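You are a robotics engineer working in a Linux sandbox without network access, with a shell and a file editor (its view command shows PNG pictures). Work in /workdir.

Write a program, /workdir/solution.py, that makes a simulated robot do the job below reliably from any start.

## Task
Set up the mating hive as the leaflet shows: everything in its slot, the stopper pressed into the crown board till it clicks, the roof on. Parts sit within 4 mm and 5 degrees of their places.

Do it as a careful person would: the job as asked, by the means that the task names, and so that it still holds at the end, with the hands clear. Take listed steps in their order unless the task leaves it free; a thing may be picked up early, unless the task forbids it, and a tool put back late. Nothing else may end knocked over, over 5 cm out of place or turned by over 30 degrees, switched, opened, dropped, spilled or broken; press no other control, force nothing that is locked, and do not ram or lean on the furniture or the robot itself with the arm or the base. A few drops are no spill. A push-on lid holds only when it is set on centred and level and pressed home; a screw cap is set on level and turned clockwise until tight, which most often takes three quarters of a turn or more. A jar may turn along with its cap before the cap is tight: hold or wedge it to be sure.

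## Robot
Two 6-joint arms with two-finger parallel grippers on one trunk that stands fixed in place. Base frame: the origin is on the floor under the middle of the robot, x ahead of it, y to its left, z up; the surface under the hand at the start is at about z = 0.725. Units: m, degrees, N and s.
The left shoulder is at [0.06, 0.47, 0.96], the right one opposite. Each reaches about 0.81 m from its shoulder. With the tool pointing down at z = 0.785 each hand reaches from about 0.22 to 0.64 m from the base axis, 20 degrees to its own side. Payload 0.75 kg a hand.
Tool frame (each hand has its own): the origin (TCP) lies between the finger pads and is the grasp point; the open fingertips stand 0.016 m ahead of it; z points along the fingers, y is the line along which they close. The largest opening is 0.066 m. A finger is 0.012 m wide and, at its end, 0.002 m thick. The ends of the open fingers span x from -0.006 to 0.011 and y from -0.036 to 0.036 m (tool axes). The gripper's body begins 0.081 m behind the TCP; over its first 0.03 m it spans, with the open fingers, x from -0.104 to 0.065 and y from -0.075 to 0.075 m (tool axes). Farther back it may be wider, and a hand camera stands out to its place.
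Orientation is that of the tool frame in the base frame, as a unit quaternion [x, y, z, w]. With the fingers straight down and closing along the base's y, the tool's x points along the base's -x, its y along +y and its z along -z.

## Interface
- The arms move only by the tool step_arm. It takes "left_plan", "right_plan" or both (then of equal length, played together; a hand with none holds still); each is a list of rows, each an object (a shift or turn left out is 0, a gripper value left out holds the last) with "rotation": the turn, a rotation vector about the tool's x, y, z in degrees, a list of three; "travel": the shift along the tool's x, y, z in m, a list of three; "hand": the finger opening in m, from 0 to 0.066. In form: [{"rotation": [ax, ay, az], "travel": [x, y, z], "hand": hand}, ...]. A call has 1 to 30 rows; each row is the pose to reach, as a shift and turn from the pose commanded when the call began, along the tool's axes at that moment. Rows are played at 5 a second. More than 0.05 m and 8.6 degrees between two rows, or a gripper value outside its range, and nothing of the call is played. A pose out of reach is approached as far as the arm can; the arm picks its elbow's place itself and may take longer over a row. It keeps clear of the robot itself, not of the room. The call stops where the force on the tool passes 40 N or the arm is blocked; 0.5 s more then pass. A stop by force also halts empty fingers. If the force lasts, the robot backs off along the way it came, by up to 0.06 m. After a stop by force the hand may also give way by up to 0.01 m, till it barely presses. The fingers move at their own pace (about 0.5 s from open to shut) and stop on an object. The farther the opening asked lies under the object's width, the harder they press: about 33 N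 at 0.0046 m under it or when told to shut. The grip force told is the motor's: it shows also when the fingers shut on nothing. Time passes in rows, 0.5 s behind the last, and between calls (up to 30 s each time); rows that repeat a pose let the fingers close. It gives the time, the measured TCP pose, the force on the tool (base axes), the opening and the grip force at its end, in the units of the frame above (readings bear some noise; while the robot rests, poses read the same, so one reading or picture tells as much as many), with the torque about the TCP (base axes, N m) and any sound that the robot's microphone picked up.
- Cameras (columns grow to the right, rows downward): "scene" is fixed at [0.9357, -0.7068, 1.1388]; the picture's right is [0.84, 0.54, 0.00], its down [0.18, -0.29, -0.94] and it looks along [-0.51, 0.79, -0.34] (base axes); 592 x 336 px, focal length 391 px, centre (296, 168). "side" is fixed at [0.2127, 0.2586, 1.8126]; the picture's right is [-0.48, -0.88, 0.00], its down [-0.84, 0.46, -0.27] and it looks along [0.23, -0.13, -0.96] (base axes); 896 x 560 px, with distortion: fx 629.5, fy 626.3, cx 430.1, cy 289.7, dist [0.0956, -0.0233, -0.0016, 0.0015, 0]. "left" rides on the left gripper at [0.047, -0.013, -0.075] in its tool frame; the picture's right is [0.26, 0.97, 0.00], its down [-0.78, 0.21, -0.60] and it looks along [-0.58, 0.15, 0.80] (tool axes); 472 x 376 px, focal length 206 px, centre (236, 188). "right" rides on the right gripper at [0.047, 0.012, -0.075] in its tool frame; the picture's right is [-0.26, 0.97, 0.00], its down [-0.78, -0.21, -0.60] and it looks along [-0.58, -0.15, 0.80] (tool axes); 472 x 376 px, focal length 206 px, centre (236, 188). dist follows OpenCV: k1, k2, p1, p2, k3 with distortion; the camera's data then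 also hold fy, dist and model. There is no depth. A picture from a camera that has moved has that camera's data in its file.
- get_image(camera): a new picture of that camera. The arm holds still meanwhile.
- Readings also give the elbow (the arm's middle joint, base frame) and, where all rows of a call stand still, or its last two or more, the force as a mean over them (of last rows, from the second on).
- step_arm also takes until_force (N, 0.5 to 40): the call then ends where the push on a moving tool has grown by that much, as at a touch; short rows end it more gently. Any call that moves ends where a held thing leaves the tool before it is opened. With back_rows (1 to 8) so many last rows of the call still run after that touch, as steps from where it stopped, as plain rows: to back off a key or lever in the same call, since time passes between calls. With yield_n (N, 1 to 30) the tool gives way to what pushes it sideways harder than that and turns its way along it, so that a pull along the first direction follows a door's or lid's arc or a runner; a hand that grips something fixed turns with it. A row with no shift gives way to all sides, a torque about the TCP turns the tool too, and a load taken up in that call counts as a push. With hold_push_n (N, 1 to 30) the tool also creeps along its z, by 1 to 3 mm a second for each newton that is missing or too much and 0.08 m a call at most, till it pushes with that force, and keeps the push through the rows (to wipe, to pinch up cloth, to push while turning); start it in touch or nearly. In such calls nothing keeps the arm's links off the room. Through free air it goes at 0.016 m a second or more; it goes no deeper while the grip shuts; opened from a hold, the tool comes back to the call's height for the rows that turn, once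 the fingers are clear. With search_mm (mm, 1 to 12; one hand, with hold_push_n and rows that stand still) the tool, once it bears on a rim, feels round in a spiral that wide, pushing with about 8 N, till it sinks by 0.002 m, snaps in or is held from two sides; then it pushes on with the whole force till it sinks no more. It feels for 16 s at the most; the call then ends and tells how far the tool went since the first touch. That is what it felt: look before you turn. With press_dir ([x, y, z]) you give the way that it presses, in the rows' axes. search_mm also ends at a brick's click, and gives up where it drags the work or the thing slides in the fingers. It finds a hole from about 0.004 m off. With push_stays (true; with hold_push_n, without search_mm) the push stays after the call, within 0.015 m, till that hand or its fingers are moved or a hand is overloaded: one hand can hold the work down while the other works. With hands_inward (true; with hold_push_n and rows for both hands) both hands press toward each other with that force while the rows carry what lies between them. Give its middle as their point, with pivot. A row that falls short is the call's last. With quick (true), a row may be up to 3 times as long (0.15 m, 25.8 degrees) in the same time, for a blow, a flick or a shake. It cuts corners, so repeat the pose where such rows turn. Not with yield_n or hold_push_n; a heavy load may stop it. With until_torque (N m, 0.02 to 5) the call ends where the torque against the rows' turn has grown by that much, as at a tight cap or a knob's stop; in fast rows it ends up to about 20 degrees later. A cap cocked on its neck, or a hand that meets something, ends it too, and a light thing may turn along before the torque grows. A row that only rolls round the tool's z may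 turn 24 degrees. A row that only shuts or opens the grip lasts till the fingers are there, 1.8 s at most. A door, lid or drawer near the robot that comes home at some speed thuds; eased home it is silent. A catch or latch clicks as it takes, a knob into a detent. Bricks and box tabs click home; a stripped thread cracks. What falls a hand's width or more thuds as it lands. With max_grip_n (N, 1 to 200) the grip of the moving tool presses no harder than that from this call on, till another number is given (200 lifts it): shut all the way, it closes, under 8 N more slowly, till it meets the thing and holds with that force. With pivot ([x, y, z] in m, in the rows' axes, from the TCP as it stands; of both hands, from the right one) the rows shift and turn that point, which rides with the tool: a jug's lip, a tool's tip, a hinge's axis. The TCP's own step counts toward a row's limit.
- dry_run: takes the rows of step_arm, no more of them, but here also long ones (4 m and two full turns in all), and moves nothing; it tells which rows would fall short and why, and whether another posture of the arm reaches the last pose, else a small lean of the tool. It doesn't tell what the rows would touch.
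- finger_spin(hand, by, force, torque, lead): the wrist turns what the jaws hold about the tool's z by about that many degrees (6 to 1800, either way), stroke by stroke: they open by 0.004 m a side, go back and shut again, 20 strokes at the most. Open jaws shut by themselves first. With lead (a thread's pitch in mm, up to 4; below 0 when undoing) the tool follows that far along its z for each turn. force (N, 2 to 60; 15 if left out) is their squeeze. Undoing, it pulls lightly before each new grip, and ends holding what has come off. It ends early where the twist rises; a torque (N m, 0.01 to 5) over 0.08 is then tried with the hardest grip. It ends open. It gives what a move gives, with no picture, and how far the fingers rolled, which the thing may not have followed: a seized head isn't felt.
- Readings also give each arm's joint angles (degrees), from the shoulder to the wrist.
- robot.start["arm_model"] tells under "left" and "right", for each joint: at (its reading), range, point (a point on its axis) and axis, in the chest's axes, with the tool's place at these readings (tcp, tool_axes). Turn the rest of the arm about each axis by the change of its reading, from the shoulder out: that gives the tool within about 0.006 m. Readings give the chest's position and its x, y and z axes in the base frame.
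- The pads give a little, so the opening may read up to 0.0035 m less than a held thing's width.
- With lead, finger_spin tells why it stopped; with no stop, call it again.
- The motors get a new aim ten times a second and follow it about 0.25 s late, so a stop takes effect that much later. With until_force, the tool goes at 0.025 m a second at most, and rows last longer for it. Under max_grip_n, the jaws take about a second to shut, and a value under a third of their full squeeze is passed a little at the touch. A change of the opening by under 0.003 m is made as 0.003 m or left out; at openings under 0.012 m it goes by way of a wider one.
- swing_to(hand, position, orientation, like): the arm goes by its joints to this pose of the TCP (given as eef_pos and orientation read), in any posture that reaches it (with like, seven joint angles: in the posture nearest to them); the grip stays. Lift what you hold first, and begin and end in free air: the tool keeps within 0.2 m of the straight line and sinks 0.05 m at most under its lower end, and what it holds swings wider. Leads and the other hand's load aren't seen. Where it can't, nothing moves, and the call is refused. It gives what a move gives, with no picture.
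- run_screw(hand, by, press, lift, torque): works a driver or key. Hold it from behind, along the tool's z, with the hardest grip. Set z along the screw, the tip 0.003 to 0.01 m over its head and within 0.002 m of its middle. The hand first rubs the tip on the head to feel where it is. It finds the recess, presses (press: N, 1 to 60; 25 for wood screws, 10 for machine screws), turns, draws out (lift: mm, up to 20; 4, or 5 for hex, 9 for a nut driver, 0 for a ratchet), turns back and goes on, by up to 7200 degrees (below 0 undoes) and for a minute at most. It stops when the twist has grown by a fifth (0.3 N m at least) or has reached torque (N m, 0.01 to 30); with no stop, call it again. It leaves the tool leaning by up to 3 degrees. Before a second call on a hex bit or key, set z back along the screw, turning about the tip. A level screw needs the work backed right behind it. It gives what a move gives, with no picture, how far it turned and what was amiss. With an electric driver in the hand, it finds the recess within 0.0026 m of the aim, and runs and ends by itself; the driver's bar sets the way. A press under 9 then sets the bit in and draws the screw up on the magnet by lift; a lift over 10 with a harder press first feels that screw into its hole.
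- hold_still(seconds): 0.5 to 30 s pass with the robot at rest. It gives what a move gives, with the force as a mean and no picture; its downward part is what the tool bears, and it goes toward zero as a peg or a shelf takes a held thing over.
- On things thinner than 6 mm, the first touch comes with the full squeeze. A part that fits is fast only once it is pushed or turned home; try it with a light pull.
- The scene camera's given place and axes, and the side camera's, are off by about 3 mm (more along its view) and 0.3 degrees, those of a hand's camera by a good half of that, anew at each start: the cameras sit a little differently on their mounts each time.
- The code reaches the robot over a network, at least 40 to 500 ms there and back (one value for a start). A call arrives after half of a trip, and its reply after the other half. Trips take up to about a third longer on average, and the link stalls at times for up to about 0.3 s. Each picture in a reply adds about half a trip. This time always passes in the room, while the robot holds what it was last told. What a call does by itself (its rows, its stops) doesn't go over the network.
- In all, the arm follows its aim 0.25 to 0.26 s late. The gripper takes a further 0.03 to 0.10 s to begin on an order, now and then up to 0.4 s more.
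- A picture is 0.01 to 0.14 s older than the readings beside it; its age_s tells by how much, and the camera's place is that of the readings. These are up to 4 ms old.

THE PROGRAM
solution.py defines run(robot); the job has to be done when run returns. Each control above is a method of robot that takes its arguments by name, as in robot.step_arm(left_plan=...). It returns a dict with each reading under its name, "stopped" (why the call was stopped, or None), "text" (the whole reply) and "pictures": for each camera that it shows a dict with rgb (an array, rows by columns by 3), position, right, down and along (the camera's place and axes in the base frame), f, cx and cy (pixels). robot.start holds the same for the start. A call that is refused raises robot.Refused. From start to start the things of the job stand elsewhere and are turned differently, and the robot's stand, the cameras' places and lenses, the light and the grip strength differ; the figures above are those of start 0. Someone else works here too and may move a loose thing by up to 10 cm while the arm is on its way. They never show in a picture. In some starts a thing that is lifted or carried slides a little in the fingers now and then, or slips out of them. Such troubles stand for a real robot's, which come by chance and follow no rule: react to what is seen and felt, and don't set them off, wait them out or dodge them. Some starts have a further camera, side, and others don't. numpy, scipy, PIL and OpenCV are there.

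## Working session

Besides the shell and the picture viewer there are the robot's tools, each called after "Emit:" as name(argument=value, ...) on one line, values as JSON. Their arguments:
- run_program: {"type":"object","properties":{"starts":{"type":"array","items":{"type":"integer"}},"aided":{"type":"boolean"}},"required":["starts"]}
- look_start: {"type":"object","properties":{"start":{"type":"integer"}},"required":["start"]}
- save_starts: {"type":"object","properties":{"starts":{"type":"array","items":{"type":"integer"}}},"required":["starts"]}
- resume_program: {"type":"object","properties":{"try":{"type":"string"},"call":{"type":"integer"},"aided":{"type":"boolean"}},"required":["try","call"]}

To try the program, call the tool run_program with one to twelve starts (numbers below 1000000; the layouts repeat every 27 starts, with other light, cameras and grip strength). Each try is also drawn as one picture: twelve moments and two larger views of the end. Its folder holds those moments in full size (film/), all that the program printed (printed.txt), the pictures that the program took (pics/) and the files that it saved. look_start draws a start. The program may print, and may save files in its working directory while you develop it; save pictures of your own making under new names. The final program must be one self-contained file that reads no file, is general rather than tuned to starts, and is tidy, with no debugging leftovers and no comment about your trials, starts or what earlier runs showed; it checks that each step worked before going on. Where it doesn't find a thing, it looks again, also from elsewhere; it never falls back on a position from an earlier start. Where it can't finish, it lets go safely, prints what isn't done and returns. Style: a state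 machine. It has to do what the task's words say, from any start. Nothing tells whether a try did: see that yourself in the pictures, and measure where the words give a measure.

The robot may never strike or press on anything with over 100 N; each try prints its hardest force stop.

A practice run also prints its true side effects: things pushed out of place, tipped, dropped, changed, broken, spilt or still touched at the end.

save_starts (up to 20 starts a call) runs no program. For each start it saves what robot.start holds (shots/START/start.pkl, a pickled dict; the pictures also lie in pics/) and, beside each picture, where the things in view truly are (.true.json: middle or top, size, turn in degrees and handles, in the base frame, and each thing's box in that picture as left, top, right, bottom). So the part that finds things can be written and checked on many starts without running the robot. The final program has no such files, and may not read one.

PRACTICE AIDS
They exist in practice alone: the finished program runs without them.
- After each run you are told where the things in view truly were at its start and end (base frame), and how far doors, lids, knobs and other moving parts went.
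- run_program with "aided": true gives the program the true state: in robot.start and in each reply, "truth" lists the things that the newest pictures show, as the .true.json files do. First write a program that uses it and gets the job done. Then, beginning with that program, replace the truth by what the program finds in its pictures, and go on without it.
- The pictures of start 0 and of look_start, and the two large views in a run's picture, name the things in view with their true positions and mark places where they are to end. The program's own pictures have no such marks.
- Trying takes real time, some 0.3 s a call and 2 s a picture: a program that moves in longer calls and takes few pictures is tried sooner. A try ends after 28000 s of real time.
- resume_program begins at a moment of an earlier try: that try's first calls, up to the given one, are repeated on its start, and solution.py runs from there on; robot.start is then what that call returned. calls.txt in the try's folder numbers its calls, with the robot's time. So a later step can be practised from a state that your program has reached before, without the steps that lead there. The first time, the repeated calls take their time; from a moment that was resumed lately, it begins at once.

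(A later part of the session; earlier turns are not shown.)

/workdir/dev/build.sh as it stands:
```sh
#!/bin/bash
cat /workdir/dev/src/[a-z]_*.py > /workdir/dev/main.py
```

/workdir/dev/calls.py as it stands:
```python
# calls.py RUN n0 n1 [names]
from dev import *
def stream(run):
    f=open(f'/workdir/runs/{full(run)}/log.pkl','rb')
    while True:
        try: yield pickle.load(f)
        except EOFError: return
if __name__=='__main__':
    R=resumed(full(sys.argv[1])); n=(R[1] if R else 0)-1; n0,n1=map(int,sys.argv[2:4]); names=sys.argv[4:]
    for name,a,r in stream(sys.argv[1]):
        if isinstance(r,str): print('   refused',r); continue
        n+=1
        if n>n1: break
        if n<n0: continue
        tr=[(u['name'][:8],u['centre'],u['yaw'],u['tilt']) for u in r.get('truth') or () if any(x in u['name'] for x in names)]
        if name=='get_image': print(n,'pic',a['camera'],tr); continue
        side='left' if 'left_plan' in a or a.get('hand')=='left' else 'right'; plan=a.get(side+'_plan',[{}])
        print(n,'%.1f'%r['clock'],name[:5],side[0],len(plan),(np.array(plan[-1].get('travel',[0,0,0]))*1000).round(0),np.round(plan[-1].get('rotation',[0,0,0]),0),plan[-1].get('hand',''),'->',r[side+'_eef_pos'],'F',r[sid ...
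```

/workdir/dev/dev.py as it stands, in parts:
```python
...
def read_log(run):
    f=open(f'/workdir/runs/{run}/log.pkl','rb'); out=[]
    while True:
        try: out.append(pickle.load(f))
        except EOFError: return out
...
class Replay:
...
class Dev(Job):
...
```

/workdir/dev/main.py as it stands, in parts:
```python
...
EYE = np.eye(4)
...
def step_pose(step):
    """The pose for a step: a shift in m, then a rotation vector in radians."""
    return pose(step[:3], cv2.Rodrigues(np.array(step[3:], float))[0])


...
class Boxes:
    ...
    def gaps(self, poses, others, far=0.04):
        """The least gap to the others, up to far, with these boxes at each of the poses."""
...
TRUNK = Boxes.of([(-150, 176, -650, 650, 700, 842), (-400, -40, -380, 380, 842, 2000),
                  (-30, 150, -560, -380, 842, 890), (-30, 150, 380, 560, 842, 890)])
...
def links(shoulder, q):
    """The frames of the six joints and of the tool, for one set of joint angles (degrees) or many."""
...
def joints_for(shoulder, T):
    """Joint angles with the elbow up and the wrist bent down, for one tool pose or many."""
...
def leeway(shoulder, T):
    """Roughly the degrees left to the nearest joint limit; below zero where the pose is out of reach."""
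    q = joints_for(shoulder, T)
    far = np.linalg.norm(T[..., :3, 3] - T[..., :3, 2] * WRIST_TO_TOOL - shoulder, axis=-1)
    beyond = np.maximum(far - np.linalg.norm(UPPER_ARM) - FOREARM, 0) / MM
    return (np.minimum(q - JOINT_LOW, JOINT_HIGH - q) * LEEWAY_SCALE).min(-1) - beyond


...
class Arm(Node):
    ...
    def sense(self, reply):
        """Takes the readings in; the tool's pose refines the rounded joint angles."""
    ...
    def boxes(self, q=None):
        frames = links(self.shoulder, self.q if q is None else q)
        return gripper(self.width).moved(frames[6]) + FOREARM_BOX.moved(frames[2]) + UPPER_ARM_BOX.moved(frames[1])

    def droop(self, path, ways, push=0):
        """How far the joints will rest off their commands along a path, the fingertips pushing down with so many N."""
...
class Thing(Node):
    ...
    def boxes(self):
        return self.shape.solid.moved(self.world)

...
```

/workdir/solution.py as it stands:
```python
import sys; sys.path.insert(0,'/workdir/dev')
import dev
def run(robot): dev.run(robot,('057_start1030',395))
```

```bash
cd /workdir/runs; for r in 1036 1038 1041; do echo == $r; grep -B9 -A4 "Trouble" 057_start$r/log.txt | cut -c1-220; done
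```

```text
== 1036
 191   512s match rl exclud 0.55/121 hive 0.74/1008 | off [ 0.9  0.7 96.8] [0.1 0.1 0. ]  0.9s exclud[ 8. -1. -0.] y+0 t0/0 hive[ 9. -2.  0.] y+0 t0/0
 198   527s    lower True [-1.  -0.1  1.1] miss 1.1 F [-4.0, -4.6, 3.6]
 200   527s match rl exclud 0.38/33 hive 0.69/643 | off [ 0.3 -2.1 -0.3] [-0.4  0.   0.2]  0.8s exclud[ 8. -3. -0.] y-0 t0/0 hive[ 8. -2.  0.] y-0 t0/0
 208   540s match rl exclud 0.44/116 hive 0.73/1001 | off [ 0.8  0.2 -0.7] [ 0.4 -0.4 -0.2]  0.9s exclud[10. -2. -1.] y-0 t1/0 hive[ 9. -3.  0.] y-0 t0/0
Taking the fondant feeder
 208   540s take left fondant feeder tilt 30 q [-64.  58.  47. -14.  48.  28.] w 8.0
 212   554s match l holder 0.75/214 feeder 0.79/188 holder 0.81/38 fr1 0.69/174 fr2 0.69/132 fr3 0.45/44  0.8s holder[ 7. -2.  0.] y-0 t0/0 feeder[ 7. -1.  0.] y-1 t0/0
 215   560s match l feeder 0.77/211  0.2s feeder[ 8. -2.  0.] y-1 t0/0
 220   569s    lower False [ 0.9 -0.1  2.9] miss 1.5 F [4.8, -11.2, -2.9]
Trouble: the fingers met something on their way to the fondant feeder
Taking the fondant feeder
 222   573s take left fondant feeder tilt 30 q [-64.  59.  45. -14.  49.  27.] w 8.0
 225   577s match l holder 0.75/214 feeder 0.80/190 holder 0.79/36 fr1 0.70/182 fr2 0.70/123 fr3 0.37/29  0.8s holder[ 8. -3.  0.] y-0 t0/0 feeder[ 8. -2.  0.] y-1 t0/0
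 228   583s match l feeder 0.80/214  0.2s feeder[ 7. -3.  0.] y-1 t0/0
 231   589s    lower True [-0.5 -0.4 -1.8] miss 1.0 F [-3.1, 8.5, 0.9]
 232   590s    width 7.7
 235   594s match l feeder 0.64/126  0.1s feeder[ 7. -3.  0.] y-0 t0/0
   [236] heard: thud | stopped in row 8 (left hand): the held thing left the tool; the commanded pose is now the measured one
Trouble: the left arm was stopped (stopped in row 8 (left hand): the held thing left the tool; the commanded pose is now the measured one)
 240   608s match r hive 0.63/413 roof 0.79/68 leafle 0.65/6 holder 0.58/229 board 0.67/54 holder 0.59/75 fr1 0.78/78 fr2 0.61/57 fr3 0.59/61  1.1s hive[ 8. -2.  0.] y-1 t0/0 roof[10. -2. -0.] y-1 t0/0
 242   613s match r hive 0.73/256 leafle 0.81/51 holder 0.75/168 holder 0.49/135 fr1 0.66/102 fr2 0.78/98 fr3 0.73/119 fr4 0.63/102  1.1s hive[ 9. -2.  0.] y-1 t0/0 roof[10. -2. -0.] y-1 t0/0
 242   613s spot fondant feeder 2 True 0.83/359 [ 0.3  -0.15  0.77] 5.7s feeder[ 8. -1.  0.] y-1 t0/0
Taking the fondant feeder
 242   613s take left fondant feeder tilt 30 q [-65.  58.  47. -17.  50.  35.] w 8.0
 246   633s match l feeder 0.78/194 holder 0.79/43 fr1 0.71/195 fr2 0.74/151  0.5s feeder[ 8. -1.  0.] y-1 t0/0 holder[ 7. -1.  0.] y-0 t0/0
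 249   638s match l feeder 0.75/216  0.2s feeder[ 8. -2.  0.] y-1 t0/0
 256   650s    lower True [ 0.8 -0.   1.9] miss 1.1 F [0.8, -0.8, 1.0]
 257   652s    width 7.7
 260   656s match l feeder 0.64/131  0.2s feeder[ 9. -2. -0.] y-1 t1/1
   [261] stopped in row 6 (left hand): the force on the tool passed its limit at 40 N (the readings are from after the stop); the commanded pose is now the measured one
Trouble: the left arm was stopped (stopped in row 6 (left hand): the force on the tool passed its limit at 40 N (the readings are from after the stop); the commanded pose is now the measured one)
 263   660s match l feeder 0.65/130  0.1s feeder[ 9. -2. -0.] y-0 t6/6
 270   678s match lr feeder 0.61/240 hive 0.58/346 | off [  3.   -0.5 125.1] [-0.1 -0.3 -0.4]  0.9s feeder[ 9. -1.  1.] y+0 t0/0 hive[ 9. -1.  0.] y-0 t0/0
 273   685s    lower True [0.3 0.  0.8] miss 0.6 F [0.2, -0.1, -0.8]
 275   685s match lr feeder 0.61/232 hive 0.57/344 | off [  0.2   0.  109.7] [-0.1  0.1 -0.3]  0.8s feeder[ 9. -1.  0.] y-1 t0/0 hive[ 9. -1.  0.] y-0 t0/0
== 1038
 173   340s match rl exclud 0.51/134 hive 0.68/928 | off [ 0.3 -0.4 -0. ] [-0.3  0.1 -0.1]  1.0s exclud[-5. -0. -0.] y+1 t0/0 hive[-5. -0. -0.] y+1 t0/0
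Taking the fondant feeder
 173   340s take left fondant feeder tilt 30 q [-55.  61.  41. -25.  59.  55.] w 8.0
 177   354s match l hive 0.62/118 holder 0.58/95 feeder 0.83/196 holder 0.62/20 stoppe 0.72/33 fr1 0.74/240 fr2 0.78/165 fr3 0.70/99  1.0s hive[-5.  0. -0.] y+1 t0/0 holder[-3.  1.  0.] y+0 t0/0
 180   359s match l feeder 0.77/212  0.2s feeder[-4.  0.  0.] y+0 t0/0
 185   367s    lower True [ 0.6 -0.5 -1.5] miss 1.0 F [3.0, -5.0, -2.7]
 186   369s    width 7.6
 189   373s match l feeder 0.60/123  0.2s feeder[-4.  1. -0.] y+1 t1/1
   [190] stopped in row 7 (left hand): the force on the tool passed its limit at 40 N (the readings are from after the stop); the commanded pose is now the measured one
Trouble: the left arm was stopped (stopped in row 7 (left hand): the force on the tool passed its limit at 40 N (the readings are from after the stop); the commanded pose is now the measured one)
 191   375s match l feeder 0.53/122  0.2s feeder[-4.  0.  0.] y+1 t6/6
 198   394s match lr feeder 0.62/232 hive 0.63/411 | off [  2.9  -0.6 123.8] [ 0.2 -0.3 -0.4]  1.0s feeder[-7. -1.  0.] y+1 t0/1 hive[-6. -0. -0.] y+1 t0/0
 200   398s    lower True [-0.   0.1  1.6] miss 0.9 F [1.0, -0.6, -0.9]
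 202   398s match lr feeder 0.61/228 hive 0.63/415 | off [ -0.7  -0.1 110.7] [ 0.   0.3 -0.1]  1.0s feeder[-7. -1.  0.] y+1 t0/0 hive[-6.  0. -0.] y+1 t0/0
== 1041
 475   907s    lower True [0.3 0.3 0. ] miss 0.4 F [4.5, 0.9, -2.9]
 476   908s    width 25.2
 479   912s match r stoppe 0.66/36  0.1s stoppe[-5. -1.  1.] y+3 t2/1
 484   926s match rl stoppe 0.34/41 hive 0.65/383 board 0.53/228 | off [ 2.5  0.4 31.8] [-2.2 -4.1 -0.3]  1.0s stoppe[-1.  0.  1.] y+3 t5/3 hive[-2.  1. -0.] y+0 t0/0
 487   934s    lower True [-0.3 -0.   1.1] miss 0.5 F [1.1, 1.1, 0.3]
 489   934s match rl hive 0.69/374 board 0.57/188  1.0s hive[-2.  0. -0.] y+1 t0/0 board[-1.  1.  1.] y+1 t0/0
 490   937s    lower True [-0.1  0.6  0.3] miss 0.6 F [1.3, 3.1, 6.0]
 492   937s match rl hive 0.69/355 board 0.59/174  1.1s hive[-2. -0. -0.] y+1 t0/0 board[-1.  0.  1.] y+1 t0/0
 506   962s match rl stoppe 0.64/19 hive 0.62/461 board 0.55/284 | off [ 2.  -0.8 -2.1] [ 0.  -0.4  0.1]  1.8s stoppe[-3.  0. -1.] y+4 t0/7 hive[-2.  1. -0.] y+1 t0/0
Trouble: the stopper did not click
Taking the stopper
 517   985s take left stopper tilt 0 q [ -57.   42.   63.   -0.   75. -102.] w 26.0
 522  1003s match l hive 0.56/250 board 0.52/172 stoppe 0.30/5 | off [ 3.1 -1.6 -1.5] [ 0.2 -0.5  0.2]  0.8s hive[-2.  1. -0.] y+1 t0/0 board[-1.  1.  0.] y+1 t0/0
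 525  1008s match l stoppe 0.43/13 hive 0.52/215 | off [ 2.4 -1.1 -2. ] [ 0.  -0.4  0.2]  0.4s stoppe[-3.  1. -1.] y+2 t0/9 hive[-2.  1. -0.] y+1 t0/0
--
 541  1040s match lr hive 0.62/378 board 0.53/235  1.2s hive[-3.  0. -0.] y-0 t0/0 board[-3.  1.  0.] y-0 t0/0
 544  1046s    lower False [ 0.1 -1.   2.5] miss 1.4 F [-4.9, 7.1, 4.4]
 546  1046s match lr hive 0.62/363 board 0.56/219  1.2s hive[-3.  1. -0.] y-0 t0/0 board[-3.  1.  0.] y-0 t0/0
 549  1051s match lr stoppe 0.39/42 hive 0.64/400 board 0.50/246 | off [ 1.1 -0.4 34.7] [0.  0.9 0. ]  1.4s stoppe[-4.  1.  1.] y+2 t1/6 hive[-3.  0. -0.] y+0 t0/0
 552  1058s    lower True [-0.2  0.6 -0.1] miss 0.8 F [-2.4, 3.0, -0.2]
 554  1058s match lr hive 0.65/376 board 0.54/219  1.1s hive[-3. -0. -0.] y-0 t0/0 board[-3.  0.  0.] y-0 t0/0
 557  1065s    lower True [0.2 0.5 1.5] miss 0.8 F [1.1, -1.0, 2.0]
 559  1065s match lr hive 0.62/356 board 0.51/197  1.0s hive[-2. -1. -0.] y-0 t0/0 board[-2. -1.  1.] y-0 t1/0
 573  1089s match lr stoppe 0.29/31 hive 0.67/488 board 0.52/270 | off [ 6.8 -3.2 -4. ] [-0.6 -0.4  0.1]  1.5s stoppe[-7.  4. -3.] y+3 t1/7 hive[-2. -1. -0.] y-0 t0/0
Trouble: the stopper is not in its place
Taking the stopper
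 573  1089s take left stopper tilt 1 q [-58.  43.  62.   0.  76. -12.] w 26.0
 576  1100s match l hive 0.70/190 board 0.45/92 slide 0.70/11 stoppe 0.01/5 | off [ 6.6 -3.2 -4.1] [-0.6 -0.4  0.1]  0.6s hive[-2. -1. -0.] y-0 t0/0 board[-2. -0. -0.] y-0 t0/0
 579  1105s match l stoppe 0.34/21 hive 0.68/166 | off [ 3.5 -0.5 -1.6] [-0.8 -0.3 -0.1]  0.3s stoppe[-4.  2. -1.] y+3 t1/7 hive[-2. -0. -0.] y-0 t0/0
--
 599  1140s match lr hive 0.66/343 board 0.48/170  1.3s hive[-4.  2. -0.] y+0 t0/0 board[-3.  2.  0.] y+0 t0/0
 602  1147s    lower True [-0.1 -0.   0.2] miss 0.2 F [4.7, -6.7, 8.9]
 604  1147s match lr hive 0.61/334 board 0.58/109  1.1s hive[-3.  2. -0.] y+0 t0/0 board[-2.  1.  0.] y+0 t1/0
   [607] heard: snap
 616  1168s match lr stoppe 0.27/13 hive 0.60/393 board 0.51/181 | off [ 0.1  1.  -5.2] [-0.2 -0.2  0. ]  1.5s stoppe[-3.  1. -5.] y+2 t0/0 hive[-3.  2. -0.] y-0 t0/0
Taking the hive roof
 616  1168s take left hive roof tilt 0 q [-30.  17. 127.   0.  36.  74.] w 20.0
 618  1175s match l roof 0.61/202  0.2s roof[-5.  1. -0.] y-1 t0/0
 621  1180s match l roof 0.16/236 LOST ['hive roof'] 0.1s roof[-23. -90.  -0.] y+0 t0/0
Trouble: not where it was: hive roof
 624  1185s match l hive 0.51/144 holder 0.41/13 holder 0.23/1  0.6s hive[-3.  0. -0.] y+0 t0/0
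 627  1196s match l hive 0.59/136  0.2s hive[-5.  0. -0.] y+0 t0/0
 627  1196s spot hive roof 2 True 0.62/359 [0.35 0.41 0.76] 1.1s roof[-9.  1. -0.] y+1 t0/0
Taking the hive roof
```

```bash
cd /workdir/dev; cat src/e_arm.py
```

```text
# ------------------------------------------------------------------ the arms

class Trouble(Exception):
    """A step did not work out."""


# Degrees by which each joint rests off its command: by weight (SAG) and, against its last
# motion, by friction (DRAG). Columns: constant, then per metre of lever of elbow, wrist, hand.
SAG = np.array([(0, 0, 0, 0), (0.164, 1.54, -0.06, 1.535), (-0.103, 0, 0.51, 1.2),
                (0, 0, 0, 6.04), (0.047, 0, 0, 1.77), (0, 0, 0, 0)])
DRAG = np.array([(0.15, 0, 0, 0), (0.052, 0.39, 0.06, 1.285), (0.27, 0, 0.07, 0.425),
                 (0.13, 0, 0, 0), (0.153, 0, 0, 0.43), (0.13, 0, 0, 0)])
HAND_MASS = 0.5
WIDE = 0.066
TIP = shift(3.5, 0, 16)
FINGERTIPS = np.array([(0, 0.03, 0.01), (0, -0.03, 0.01), (0, 0, -0.02)])


def paced(path):
    """The rows after the first, with more between them where the arm is stretched: there, speed reads as a great force."""
    rows = []
    for a, b in zip(path, path[1:]):
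        ease = np.clip((min(a[2], b[2]) - 11) / 48, 0.2, 1) ** 1.5
        n = int(np.abs((b - a)[1:3] / (4.5, 6.5)).max() / ease) + 1
        rows += [a + (b - a) * (k + 1) / n for k in range(n)]
    return rows


class Sight(Node):
    """A hand's camera as it stood at given joint readings."""

    def __init__(self, arm):
        self.arm, self.read, self.basis_of, self.cached = arm, arm.read, (None, None), None

    @property
    def world(self):
        arm = self.arm
        if self.basis_of[0] is not arm.error or self.basis_of[1] is not arm.camera.T:
            self.basis_of = arm.error, arm.camera.T
            self.cached = links(arm.shoulder, self.read + arm.error)[-1] @ arm.camera.T
        return self.cached

    def sway(self, size):
        arm, M = self.arm, np.zeros((6, size))
        M[:, arm.slot] = adjoint(inv(arm.camera.T)) @ jacobian(arm.shoulder, self.read + arm.error)
        M[:, arm.camera.slot] = np.eye(6)
        return M


class Arm(Node):
    """An arm's tool frame. Its uncertain quantities are the errors of the joint readings."""

    def __init__(self, side, robot, belief, call):
        super().__init__(side)
        self.belief, self.call, self.refusal = belief, call, robot.Refused
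        self.mirror = 1 if side == "left" else -1
        self.signs = np.array([-self.mirror, 1, 1, -self.mirror, 1, -self.mirror])
        self.shoulder = np.array([0.06, 0.47 * self.mirror, 0.96])
        self.home = np.array([-15.0 * self.mirror, -15, 100, 0, 90, 0])
        self.error, self.read, self.way, self.bias = np.zeros(6), None, np.ones(6), np.zeros((2, 6))
        self.load, self.load_grip, self.mass, self.held_width, self.opening = None, None, 0, 0, WIDE
        belief.reset(self, np.diag(np.radians([1.2, 1.2, 1.2, 3, 2.2, 3])))
        self.sense(robot.start)
        self.aim, self.aim_is_exact = self.T, False
        self.camera = Node(side + " camera", inv(self.T) @ camera_pose(robot.start["pictures"][side]), self)
        belief.reset(self.camera, spread(1.3, 1.3, 2.5, 0.2, 0.2, 0.2))

    @property
    def q(self):
        return self.read + self.error

    def state(self):
        return self.error

    def nudge(self, state, step):
        self.error = state + np.degrees(step)
        self.T = links(self.shoulder, self.q)[-1]

    def basis(self):
        return jacobian(self.shoulder, self.q)

    def sense(self, reply):
        """Takes the readings in; the tool's pose refines the rounded joint angles."""
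        q = np.delete(reply[self.name + "_joint angles"], 2) * self.signs
        told = pose(reply[self.name + "_eef_pos"], Rotation.from_quat(reply[self.name + "_orientation"]).as_matrix())
        weight = 1 / np.array([5e-5] * 3 + [6e-4] * 3)
        A = np.vstack([jacobian(self.shoulder, q) * weight[:, None], np.eye(6) / 5e-4])
        off = np.r_[step_between(links(self.shoulder, q)[-1], told) * weight, np.zeros(6)]
        q = q + np.degrees(np.linalg.lstsq(A, off, rcond=None)[0])
        if self.read is not None:
            moved = np.abs(q - self.read)
            self.belief.loosen(self, np.diag(np.radians(0.013 * np.sqrt(moved + moved.mean()))))
        self.read, self.width = q, reply[self.name + "_width"]
        self.nudge(self.error, np.zeros(6))

    def hand(self):
        """The boxes of the gripper and of what it holds, in the tool frame."""
        boxes = gripper(self.width)
        return boxes + self.load.shape.solid.moved(self.load.T) if self.load else boxes

    def boxes(self, q=None):
        frames = links(self.shoulder, self.q if q is None else q)
        return gripper(self.width).moved(frames[6]) + FOREARM_BOX.moved(frames[2]) + UPPER_ARM_BOX.moved(frames[1])

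    def droop(self, path, ways, push=0):
        """How far the joints will rest off their commands along a path, the fingertips pushing down with so many N."""
        frames = links(self.shoulder, path)
        origins, axes = frames[:, :6, :3, 3], (frames[:, :6, :3, :3] @ JOINT_AXES[:, :, None])[..., 0]

        def lever(frame, point):
            return (np.cross(apply(frames[:, frame], [point]) - origins, (0, 0, -1)) * axes).sum(2)

        hand = lever(6, (0, 0, -0.1)) - push / (9.81 * HAND_MASS) * lever(6, TIP[:3, 3])
        if self.load:
            hand += self.mass / HAND_MASS * lever(6, apply(self.load.T, self.load.shape.middle))
        levers = np.stack([lever(2, (0, 0, 0)), lever(4, (0, 0, 0)), hand], 2)
        drag = DRAG[:, 0] + np.abs((levers * DRAG[:, 1:]).sum(2))
        return SAG[:, 0] + (levers * SAG[:, 1:]).sum(2) - ways * drag + np.where(ways > 0, *self.bias)

    def follow(self, path, learn=0.0, push=0):
        """Plays joint angles, one set a row, making up for sag and friction."""
        path, ways, turning = paced([self.q, *path]), [], self.q
        for q in path:
            onward = (q - turning) * self.way
            self.way = np.where(onward < -0.02, -self.way, self.way)
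            turning = np.where((onward > 0) | (onward < -0.02), q, turning)
            ways.append(self.way)
        path, ways = np.vstack([self.q, path, path[-1]]), np.array([ways[0], *ways, ways[-1]])
        self.play(links(self.shoulder, path - self.error - self.droop(path, ways, push))[:, -1])
        if self.miss(links(self.shoulder, path[-1])[-1]) > 0.04:
            self.lose_aim()
            raise Trouble(f"the {self.name} arm did not get there")
        miss = np.clip(self.q - path[-1], -1.5, 1.5)
        change = learn * miss * np.minimum(0.5 + np.abs(miss), 1) * np.where([self.way > 0, self.way < 0], 1, 0.5)
        self.bias = np.clip(self.bias + change, -2.5, 2.5)

    def play(self, poses):
        """Commands the tool to the poses in turn, with more rows between them where they are far apart."""
        rows = []
        for A, B in zip([self.aim, *poses], poses):
            step = step_between(A, B)
            n = int(max(np.linalg.norm(step[:3]) / 0.046, np.linalg.norm(step[3:]) / 0.14)) + 1
            rows += [A @ step_pose(step * (k + 1) / n) for k in range(n)]
        for chunk in np.array_split(rows, math.ceil(len(rows) / 28)):
            steps = [step_between(self.aim, T) for T in chunk]
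            plan = [{"travel": s[:3].tolist(), "rotation": np.degrees(s[3:]).tolist()} for s in steps]
            stop = self.take_aim(self.call("step_arm", **{self.name + "_plan": plan}), chunk)
            if stop:
                raise Trouble(f"the {self.name} arm {stop}")

    def take_aim(self, reply, rows):
        """Keeps track of the commanded pose after a call with these rows. Tells why it ended early, if it did."""
        short = re.search(r"out of reach.*?row (\d+)", reply["text"])
        self.aim = rows[min(int(short[1]), len(rows)) - 1 if short else -1]
        self.aim_is_exact &= not short
        if reply["stopped"]:
            self.lose_aim()
            return f"was stopped ({reply['stopped']})"
        return "fell short" if np.linalg.norm((self.aim - rows[-1])[:3, 3]) > 0.008 else None

    def bear_down(self, T, push):
        """With the tool held up near a pose, makes the fingertips push straight down."""
        q = joints_for(self.shoulder, T[None])
        goal = links(self.shoulder, q - self.error - self.droop(q, 0 * q, push))[0, -1]
        self.play(self.aim @ step_poses(np.outer((0.3, 0.6, 0.85, 1, 1, 1), step_between(self.aim, goal))))

    def lose_aim(self):
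        """After a stop the commanded pose can only be guessed."""
        self.aim_is_exact = False
        self.aim = links(self.shoulder, self.read - self.droop(self.q[None], 0 * self.way[None])[0])[-1]

    def travel(self, chain):
        """Goes by straight lines in joint space through free air."""
        if not self.aim_is_exact:
            q = self.read - self.droop(self.q[None], 0 * self.way[None])[0]
            T = links(self.shoulder, q)[-1]
            with suppress(self.refusal):
                reply = self.call("swing_to", hand=self.name, position=T[:3, 3].tolist(), like=np.insert(q * self.signs, 2, 0).tolist(),
                                  orientation=Rotation.from_matrix(T[:3, :3]).as_quat().tolist())
                self.aim_is_exact = True
                self.take_aim(reply, [T])
        path = []
        for a, b in zip(chain, chain[1:]):
            n = int(np.abs((b - a) / (3.5, 3.5, 5, 7, 6, 9)).max()) + 3
            path += list(a + (b - a) * (1 - np.cos(np.linspace(0.6, math.pi, n)))[:, None] / 2)
        self.follow(np.array(path), learn=0.3)

    def glide(self, goal, pace=0.012, learn=0.5, push=0):
        """Moves the tool along a straight line, easing off at the end."""
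        step = step_between(self.T, goal)
        n = int(max(np.linalg.norm(step[:3]) / pace, np.linalg.norm(step[3:]) / 0.08) + 2.5)
        share = 1 - (1 - np.arange(1, n + 1) / n) ** 1.7
        poses = self.T @ step_poses(step * share[:, None])
        if leeway(self.shoulder, poses).min() < min(-2, leeway(self.shoulder, self.T) - 1):
            raise Trouble(f"the {self.name} arm cannot reach there")
        self.follow(joints_for(self.shoulder, poses), learn, push)

    def miss(self, goal, points=FINGERTIPS):
        """How far the worst of some points on the tool is off its goal; height counts little."""
        return np.linalg.norm((apply(self.T, points) - apply(goal, points)) * (1, 1, 0.35), axis=1).max()

    def settle(self, goal, within=0.8 * MM, points=FINGERTIPS):
        for _ in range(4):
            if self.miss(goal, points) > within:
                self.glide(goal)

    def grip(self, opening):
        if abs(opening - self.opening) > MM:
            self.opening = opening
            self.take_aim(self.call("step_arm", **{self.name + "_plan": [{"hand": float(opening)}] * 3}), [self.aim])

    def open(self):
        self.grip(WIDE)

    def hold(self, thing, grip):
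        self.load, self.load_grip, self.mass, self.held_width = thing, grip, thing.mass, self.width

    def has_lost_load(self):
        return self.load is not None and self.width < 0.4 * self.held_width

    def picture(self, other):
        picture = Picture(self.call("get_image", camera=self.name)["pictures"][self.name], Sight(self))
        picture.cover(apply(self.T, finger_hulls(self.width)), 3)
        picture.cover(apply(other.T, finger_hulls(other.width)), 3)
        picture.cover(other.boxes().corners()[-6:], 2)
        return picture
```

```bash
cd /workdir/dev; python calls.py 057_start1038 186 192 left | cut -c1-250; python calls.py 057_start1036 257 263 left | cut -c1-250; python calls.py 057_start1036 232 237 left | cut -c1-250; python sp.py 057 | tail -20
```

```text
186 368.6 step_ l 3 [0 0 0] [0 0 0] 0.0 -> [0.3832, -0.1145, 0.8217] F [6.2, -9.0, -0.4] w 0.0076 32.6 [] 
187 370.6 step_ l 7 [-17.   4. -24.] [-1. -1. -0.]  -> [0.3831, -0.1138, 0.8393] F [1.0, -2.9, -5.5] w 0.0076 32.9 [] 
188 373.0 step_ l 8 [-27.   3. -44.] [-0. -0.  0.]  -> [0.3827, -0.1126, 0.8778] F [5.1, -7.8, -7.3] w 0.0076 32.5 [] 
189 pic left []
190 375.2 step_ l 19 [ -38.  -36. -167.] [ 1.  1. -1.]  -> [0.3758, -0.0991, 0.8603] F [-1.1, 1.4, -2.9] w 0.0076 33.0 [] stopped in row 7 (left hand): the force on the tool passed i
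191 pic left []
192 376.8 swing l 1 [0 0 0] [0 0 0]  -> [0.3756, -0.0989, 0.8598] F [5.1, -7.1, -3.0] w 0.0076 32.5 [] 
257 652.0 step_ l 3 [0 0 0] [0 0 0] 0.0 -> [0.2975, -0.1443, 0.8142] F [-3.1, 8.0, 1.2] w 0.0077 27.3 [] 
258 654.2 step_ l 7 [-27.   5. -42.] [-1. -2.  0.]  -> [0.2968, -0.1425, 0.8294] F [1.4, -2.0, -6.4] w 0.0077 27.2 [] 
259 656.1 step_ l 6 [-10.   4. -20.] [-0. -0. -0.]  -> [0.2973, -0.1433, 0.8519] F [0.3, -2.3, -6.0] w 0.0077 26.9 [] 
260 pic left []
261 658.6 step_ l 15 [ -10.   -5. -182.] [-3.  2. -7.]  -> [0.2908, -0.1248, 0.8393] F [-2.5, 4.6, -3.4] w 0.0077 26.8 [] stopped in row 6 (left hand): the force on the tool passed i
262 660.5 step_ l 6 [-17.   2. -33.] [-1. -2. -0.]  -> [0.291, -0.1251, 0.8513] F [0.7, -2.0, -6.8] w 0.0077 27.0 [] 
263 pic left []
232 590.1 step_ l 3 [0 0 0] [0 0 0] 0.0 -> [0.315, -0.1441, 0.8122] F [-1.0, 2.9, 3.8] w 0.0077 27.0 [] 
233 592.3 step_ l 7 [-28.   4. -42.] [-1. -3.  0.]  -> [0.3146, -0.1439, 0.8297] F [0.0, -1.2, -6.2] w 0.0077 27.4 [] 
234 594.2 step_ l 6 [-10.   1. -19.] [-0. -0. -0.]  -> [0.316, -0.1442, 0.8501] F [1.5, -2.7, -6.4] w 0.0077 27.0 [] 
235 pic left []
236 597.5 step_ l 28 [ 155.  134. -183.] [-31.   2. -52.]  -> [0.3096, -0.1263, 0.9454] F [1.9, -2.5, 0.7] w 0.0 20.8 [] stopped in row 8 (left hand): the held thing left the tool; 
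237 598.6 swing l 1 [0 0 0] [0 0 0]  -> [0.3097, -0.1262, 0.9453] F [1.4, -2.8, 0.0] w 0.0 21.0 [] 
057_start1032 tilt 0 grip dz 16.6 8N:16.3/0/3 17N:15.8/-1/3 23N:13.3/-2/0 SNAP
057_start1035 tilt 45 grip dz 17.2 10N:14.7/0/1 17N:13.8/-2/1 SNAP
057_start1036 tilt 30 grip dz 13.1 7N:16.6/0/3 17N:15.9/-1/3 24N:15.0/-2/2 SNAP
057_start1037 tilt 15 grip dz 14.1 11N:14.2/0/1 16N:14.0/-1/1 25N:13.2/-2/1 SNAP
057_start1038 tilt 30 grip dz 13.9 8N:9.8/0/1 15N:9.5/-1/1 25N:8.1/-2/0 SNAP
057_start1039 tilt 15 grip dz 15.4 11N:14.4/0/1 16N:14.1/-1/1 22N:12.9/-2/1 SNAP
057_start1040 tilt 15 grip dz 17.6 6N:15.5/0/2 14N:15.1/-1/2 21N:14.1/-2/1 SNAP
057_start1041 tilt 0 grip dz 15.8 6N:18.6/0/8 9N:18.3/-1/7 18N:16.0/-3/7 20N:15.6/-3/8 22N:14.8/-4/13 26N:12.9/-4/15 13N:13.2/-4/15 12N:17.5/2/6 9N:17.5/2/6
057_start1042 tilt 15 grip dz 14.3 11N:15.4/-1/2 18N:15.1/-1/2 20N:14.3/-2/1 SNAP
057_start1043 tilt 15 grip dz 14.0 7N:14.5/0/2 17N:14.0/-1/2 20N:13.3/-2/2 SNAP
```

```bash
cd /workdir/dev; cat > q3.py <<'E'
from dev import *
for run,n in (('057_start1038',190),('057_start1036',261)):
    L=[x for x in read_log(run)[1:] if not isinstance(x[2],str)]
    name,a,rep=L[n-1]; prev=L[n-3][2]
    r=Replay(run); j=Dev(r); arm=j.arms[0]; arm.sense(prev); print(arm.q, rep['left_joint angles'])
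    q=arm.q-arm.droop(arm.q[None],arm.way[None]*0)[0]; T=links(arm.shoulder,q)[-1]
    for row in a['left_plan'][:10]:
        P=T@step_pose(np.r_[row['travel'],np.radians(row['rotation'])]); print('  ',joints_for(arm.shoulder,P).round(1),P[:3,3].round(3), leeway(arm.shoulder,P).round(1))
E
python q3.py; grep -c "force on the tool passed" ../runs/05[0-7]*/log.txt | grep -v ":0"; grep -h -B3 "^   \[.*force on the tool passed" ../runs/05[0-7]*/log.txt | cut -c1-150
```

```text
[-55.32  59.78  31.72 -21.08  67.02  50.49] [55.2, 59.9, 0.0, 33.9, 20.6, 69.3, -49.6]
   [-55.3  58.8  32.  -21.1  67.   50.3] [ 0.38 -0.11  0.89] 12.0
   [-55.3  57.8  32.3 -21.1  67.6  50.1] [ 0.38 -0.11  0.9 ] 12.3
   [-55.2  56.8  32.6 -21.   68.2  49.9] [ 0.38 -0.11  0.9 ] 12.6
   [-55.2  55.6  33.  -21.   69.   49.6] [ 0.38 -0.11  0.91] 13.0
   [-55.2  54.4  33.4 -20.9  69.8  49.3] [ 0.38 -0.1   0.92] 13.4
   [-55.1  53.4  33.8 -20.8  70.5  49.1] [ 0.38 -0.1   0.93] 13.8
   [-55.1  52.4  34.1 -20.8  71.1  48.9] [ 0.38 -0.1   0.94] 14.1
   [-55.1  51.3  34.5 -20.7  71.8  48.7] [ 0.38 -0.1   0.95] 14.5
   [-55.   50.2  34.9 -20.7  72.5  48.4] [ 0.37 -0.1   0.96] 14.9
   [-55.   49.   35.3 -20.6  73.3  48.2] [ 0.37 -0.09  0.97] 15.3
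[-65.45  55.42  44.18 -13.44  57.14  35.19] [65.3, 54.8, 0.0, 46.6, 13.0, 60.5, -34.4]
   [-65.5  54.   43.6 -13.6  57.2  35.3] [ 0.3  -0.15  0.87] 23.6
   [-65.4  52.   44.3 -13.4  58.5  35. ] [ 0.3  -0.14  0.89] 24.3
   [-65.4  49.5  45.1 -13.3  60.2  34.5] [ 0.3  -0.14  0.91] 25.1
   [-65.3  47.9  45.7 -13.1  61.2  34.3] [ 0.29 -0.14  0.92] 25.7
   [-65.3  46.4  46.2 -13.   62.2  34. ] [ 0.29 -0.13  0.93] 26.2
   [-65.2  44.6  46.8 -12.9  63.4  33.7] [ 0.29 -0.13  0.95] 26.8
   [-65.2  42.8  47.5 -12.7  64.6  33.4] [ 0.29 -0.12  0.96] 27.5
   [-65.2  41.   48.1 -12.6  65.7  33.1] [ 0.29 -0.12  0.97] 28.1
   [-65.1  39.2  48.7 -12.5  66.9  32.8] [ 0.28 -0.11  0.99] 28.7
   [-65.1  37.6  49.3 -12.3  67.9  32.5] [ 0.28 -0.1   1.  ] 29.3
../runs/052_start1006/log.txt:2
../runs/054_start1025/log.txt:2
../runs/057_start1036/log.txt:2
../runs/057_start1038/log.txt:2
 579   940s match rl hive 0.63/376 board 0.56/272  0.6s hive[-4. -0. -0.] y+0 t0/0 board[-4.  0.  1.] y+0 t0/0
 580   943s    lower True [0.2 0.3 1.4] miss 0.7 F [1.2, 1.2, 1.8]
 582   943s match rl hive 0.64/367 board 0.59/254  0.6s hive[-4. -0. -0.] y+0 t0/0 board[-4.  0.  1.] y+0 t0/0
   [587] stopped in row 6 (right hand): the force on the tool passed its limit at 40 N (the readings are from after the stop); the commanded pose is n
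--
   [791] stopped in row 6 (left hand): the held thing left the tool; the commanded pose is now the measured one
Trouble: the left arm was stopped (stopped in row 6 (left hand): the held thing left the tool; the commanded pose is now the measured one)
Not done: hive roof
   [798] stopped in row 6 (left hand): the force on the tool passed its limit at 42 N (the readings are from after the stop); the commanded pose is no
--
 256   650s    lower True [ 0.8 -0.   1.9] miss 1.1 F [0.8, -0.8, 1.0]
 257   652s    width 7.7
 260   656s match l feeder 0.64/131  0.2s feeder[ 9. -2. -0.] y-1 t1/1
   [261] stopped in row 6 (left hand): the force on the tool passed its limit at 40 N (the readings are from after the stop); the commanded pose is no
--
 185   367s    lower True [ 0.6 -0.5 -1.5] miss 1.0 F [3.0, -5.0, -2.7]
 186   369s    width 7.6
 189   373s match l feeder 0.60/123  0.2s feeder[-4.  1. -0.] y+1 t1/1
   [190] stopped in row 7 (left hand): the force on the tool passed its limit at 40 N (the readings are from after the stop); the commanded pose is no
```

```bash
cd /workdir/dev; cat > q3.py <<'E'
from dev import *
for run,n in (('057_start1038',190),('057_start1036',261),('057_start1036',236)):
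    L=[x for x in read_log(run)[1:] if not isinstance(x[2],str)]
    name,a,rep=L[n-1]; prev=L[n-3][2]
    r=Replay(run); j=Dev(r); arm,o=j.arms; arm.sense(prev); o.sense(prev); print(arm.q, rep['left_joint angles'],'right',o.T[:3,3],o.q, prev['right_eef_pos'],rep['right_eef_pos'],prev['right_ft_force'],rep['right_ft_force'])
    print(rep['text'][:1200])
    q=arm.q-arm.droop(arm.q[None],arm.way[None]*0)[0]; T=links(arm.shoulder,q)[-1]
    for row in a['left_plan'][:10:2]:
        P=T@step_pose(np.r_[row['travel'],np.radians(row['rotation'])]); qq=joints_for(arm.shoulder,P); print('  ',qq.round(1),P[:3,3].round(3), arm.boxes(qq).gaps(EYE,o.boxes(),0.3),arm.boxes(qq).gaps(EYE,TRUNK,0.3))
E
python q3.py
```

```text
[-55.32  59.78  31.72 -21.08  67.02  50.49] [55.2, 59.9, 0.0, 33.9, 20.6, 69.3, -49.6] right [ 0.35 -0.39  1.09] [ 13.68 -15.17 100.15   2.53  89.5   -2.69] [0.3469, -0.3911, 1.0929] [0.3475, -0.391, 1.093] [1.4, 0.3, 0.5] [1.4, 0.7, 1.5]
clock: 375.2
left_eef_pos: [0.3758, -0.0991, 0.8603]
left_orientation: [0.747, 0.624, -0.182, 0.137]
left_ft_force: [-1.1, 1.4, -2.9]
left_moment: [0.01, 0.09, -0.05]
left_width: 0.0076
left_grasp_force: 33.0
left_joint angles: [55.2, 59.9, 0.0, 33.9, 20.6, 69.3, -49.6]
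left_elbow: [0.225, 0.2329, 1.0591]
right_eef_pos: [0.3475, -0.391, 1.093]
right_orientation: [-0.143, 0.988, 0.027, 0.048]
right_ft_force: [1.4, 0.7, 1.5]
right_moment: [-0.02, 0.1, 0.03]
right_width: 0.0658
right_grasp_force: 0.0
right_joint angles: [13.7, -15.2, 0.0, 100.1, 2.5, 89.3, -2.8]
right_elbow: [0.04, -0.475, 1.2651]
left joints allow a turn about the tool's z of: [120.0, -220.0]
chest position: [0.0, -0.0, 0.9599]
chest axes: [[1.0, 0.0, 0.0], [0.0, 1.0, 0.0], [0.0, 0.0, 1.0]]
stops so far: 1, the hardest at 40 N
stopped in row 7 (left hand): the force on the tool passed its limit at 40 N (the readings are from after the stop); the commanded pose is now the measured one
   [-55.3  58.8  32.  -21.1  67.   50.3] [ 0.38 -0.11  0.89] [0.2] [0.]
   [-55.2  56.8  32.6 -21.   68.2  49.9] [ 0.38 -0.11  0.9 ] [0.2] [0.]
   [-55.2  54.4  33.4 -20.9  69.8  49.3] [ 0.38 -0.1   0.92] [0.19] [0.]
   [-55.1  52.4  34.1 -20.8  71.1  48.9] [ 0.38 -0.1   0.94] [0.19] [0.01]
   [-55.   50.2  34.9 -20.7  72.5  48.4] [ 0.37 -0.1   0.96] [0.18] [0.01]
[-65.45  55.42  44.18 -13.44  57.14  35.19] [65.3, 54.8, 0.0, 46.6, 13.0, 60.5, -34.4] right [ 0.34 -0.4   1.09] [ 16.25 -15.52 100.59  -2.64  90.62   6.38] [0.3423, -0.3973, 1.0919] [0.3423, -0.3973, 1.092] [0.4, 0.6, 0.1] [-1.5, -0.7, 0.2]
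clock: 658.6
left_eef_pos: [0.2908, -0.1248, 0.8393]
left_orientation: [0.724, 0.663, -0.144, 0.123]
left_ft_force: [-2.5, 4.6, -3.4]
left_moment: [-0.03, 0.0, -0.02]
left_width: 0.0077
left_grasp_force: 26.8
left_joint angles: [65.3, 54.8, 0.0, 46.6, 13.0, 60.5, -34.4]
left_elbow: [0.177, 0.2159, 1.084]
right_eef_pos: [0.3423, -0.3973, 1.092]
right_orientation: [-0.085, 0.995, -0.015, 0.042]
right_ft_force: [-1.5, -0.7, 0.2]
right_moment: [0.02, -0.01, 0.02]
right_width: 0.0659
right_grasp_force: 0.0
right_joint angles: [16.2, -15.5, 0.0, 100.5, -2.6, 90.6, 6.4]
right_elbow: [0.0381, -0.4761, 1.265]
left joints allow a turn about the tool's z of: [140.0, -210.0]
chest position: [0.0001, 0.0, 0.9598]
chest axes: [[1.0, 0.0, 0.0], [0.0, 1.0, 0.0], [0.0, 0.0, 1.0]]
stops so far: 1, the hardest at 40 N
stopped in row 6 (left hand): the force on the tool passed its limit at 40 N (the readings are from after the stop); the commanded pose is now the measured one
   [-65.5  54.   43.6 -13.6  57.2  35.3] [ 0.3  -0.15  0.87] [0.18] [0.01]
   [-65.4  49.5  45.1 -13.3  60.2  34.5] [ 0.3  -0.14  0.91] [0.17] [0.01]
   [-65.3  46.4  46.2 -13.   62.2  34. ] [ 0.29 -0.13  0.93] [0.16] [0.01]
   [-65.2  42.8  47.5 -12.7  64.6  33.4] [ 0.29 -0.12  0.96] [0.16] [0.02]
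   [-65.1  39.2  48.7 -12.5  66.9  32.8] [ 0.28 -0.11  0.99] [0.16] [0.02]
[-64.92  56.74  42.    -9.89  56.32  27.29] [64.7, 45.2, 0.0, 46.3, 9.6, 61.5, -26.4] right [ 0.34 -0.4   1.09] [ 16.27 -15.47 100.35  -2.32  90.52   6.61] [0.3431, -0.3958, 1.093] [0.3431, -0.3958, 1.0931] [0.6, 0.3, 0.8] [0.3, -0.7, 0.1]
clock: 597.5
left_eef_pos: [0.3096, -0.1263, 0.9454]
left_orientation: [0.676, 0.695, -0.153, 0.193]
left_ft_force: [1.9, -2.5, 0.7]
left_moment: [0.05, 0.05, 0.0]
left_width: 0.0
left_grasp_force: 20.8
left_joint angles: [64.7, 45.2, 0.0, 46.3, 9.6, 61.5, -26.4]
left_elbow: [0.1691, 0.2402, 1.1291]
right_eef_pos: [0.3431, -0.3958, 1.0931]
right_orientation: [-0.083, 0.996, -0.011, 0.044]
right_ft_force: [0.3, -0.7, 0.1]
right_moment: [0.01, 0.0, 0.02]
right_width: 0.0659
right_grasp_force: 0.1
right_joint angles: [16.3, -15.5, 0.0, 100.3, -2.3, 90.5, 6.6]
right_elbow: [0.0379, -0.4761, 1.265]
left joints allow a turn about the tool's z of: [140.0, -200.0]
chest position: [0.0001, 0.0, 0.9598]
chest axes: [[1.0, 0.0, 0.0], [0.0, 1.0, 0.0], [0.0, 0.0, 1.0]]
heard: thud
stopped in row 8 (left hand): the held thing left the tool; the commanded pose is now the measured one
   [-64.7  55.5  41.4  -9.8  56.4  27. ] [ 0.32 -0.15  0.87] [0.18] [0.]
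   [-64.6  52.1  42.7  -9.6  58.5  26.6] [ 0.32 -0.14  0.9 ] [0.17] [0.01]
   [-64.6  49.2  43.8  -9.4  60.3  26.3] [ 0.32 -0.14  0.92] [0.17] [0.01]
   [-64.6  45.8  45.2  -9.2  62.4  25.8] [ 0.31 -0.13  0.94] [0.16] [0.01]
   [-64.5  42.2  46.6  -9.   64.6  25.4] [ 0.31 -0.12  0.97] [0.16] [0.02]
```

```bash
cd /workdir/dev; ./build.sh; python lint.py | grep -v unused; cp main.py ../solution.py; cp main.py main_v059.py; head -40 ../solution.py
```

```text
long lines 0 lines 2434
"""Sets up the mating hive as its leaflet shows.

The hand cameras find every thing by fitting the edges of its known shape. A Kalman filter
holds the poses of the things together with the errors of the arms' joint readings. A state
machine stands the hive within reach, then picks, seats and checks each part in its turn.
"""
import math
import re
from collections import Counter, namedtuple
from contextlib import suppress
from itertools import product

import cv2
import numpy as np
from scipy.sparse.csgraph import dijkstra
from scipy.spatial.transform import Rotation

MM = 0.001
TABLE = 0.725
EYE = np.eye(4)


# ------------------------------------------------------------------ geometry

def unit(v):
    v = np.asarray(v, float)
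    return v / (np.linalg.norm(v, axis=-1, keepdims=True) + 1e-12)


def pose(p=(0, 0, 0), R=None):
    T = np.eye(4)
    T[:3, 3] = p
    if R is not None:
        T[:3, :3] = R
    return T


def shift(x=0, y=0, z=0):
    """A translation given in mm."""
    return pose((x * MM, y * MM, z * MM))
```

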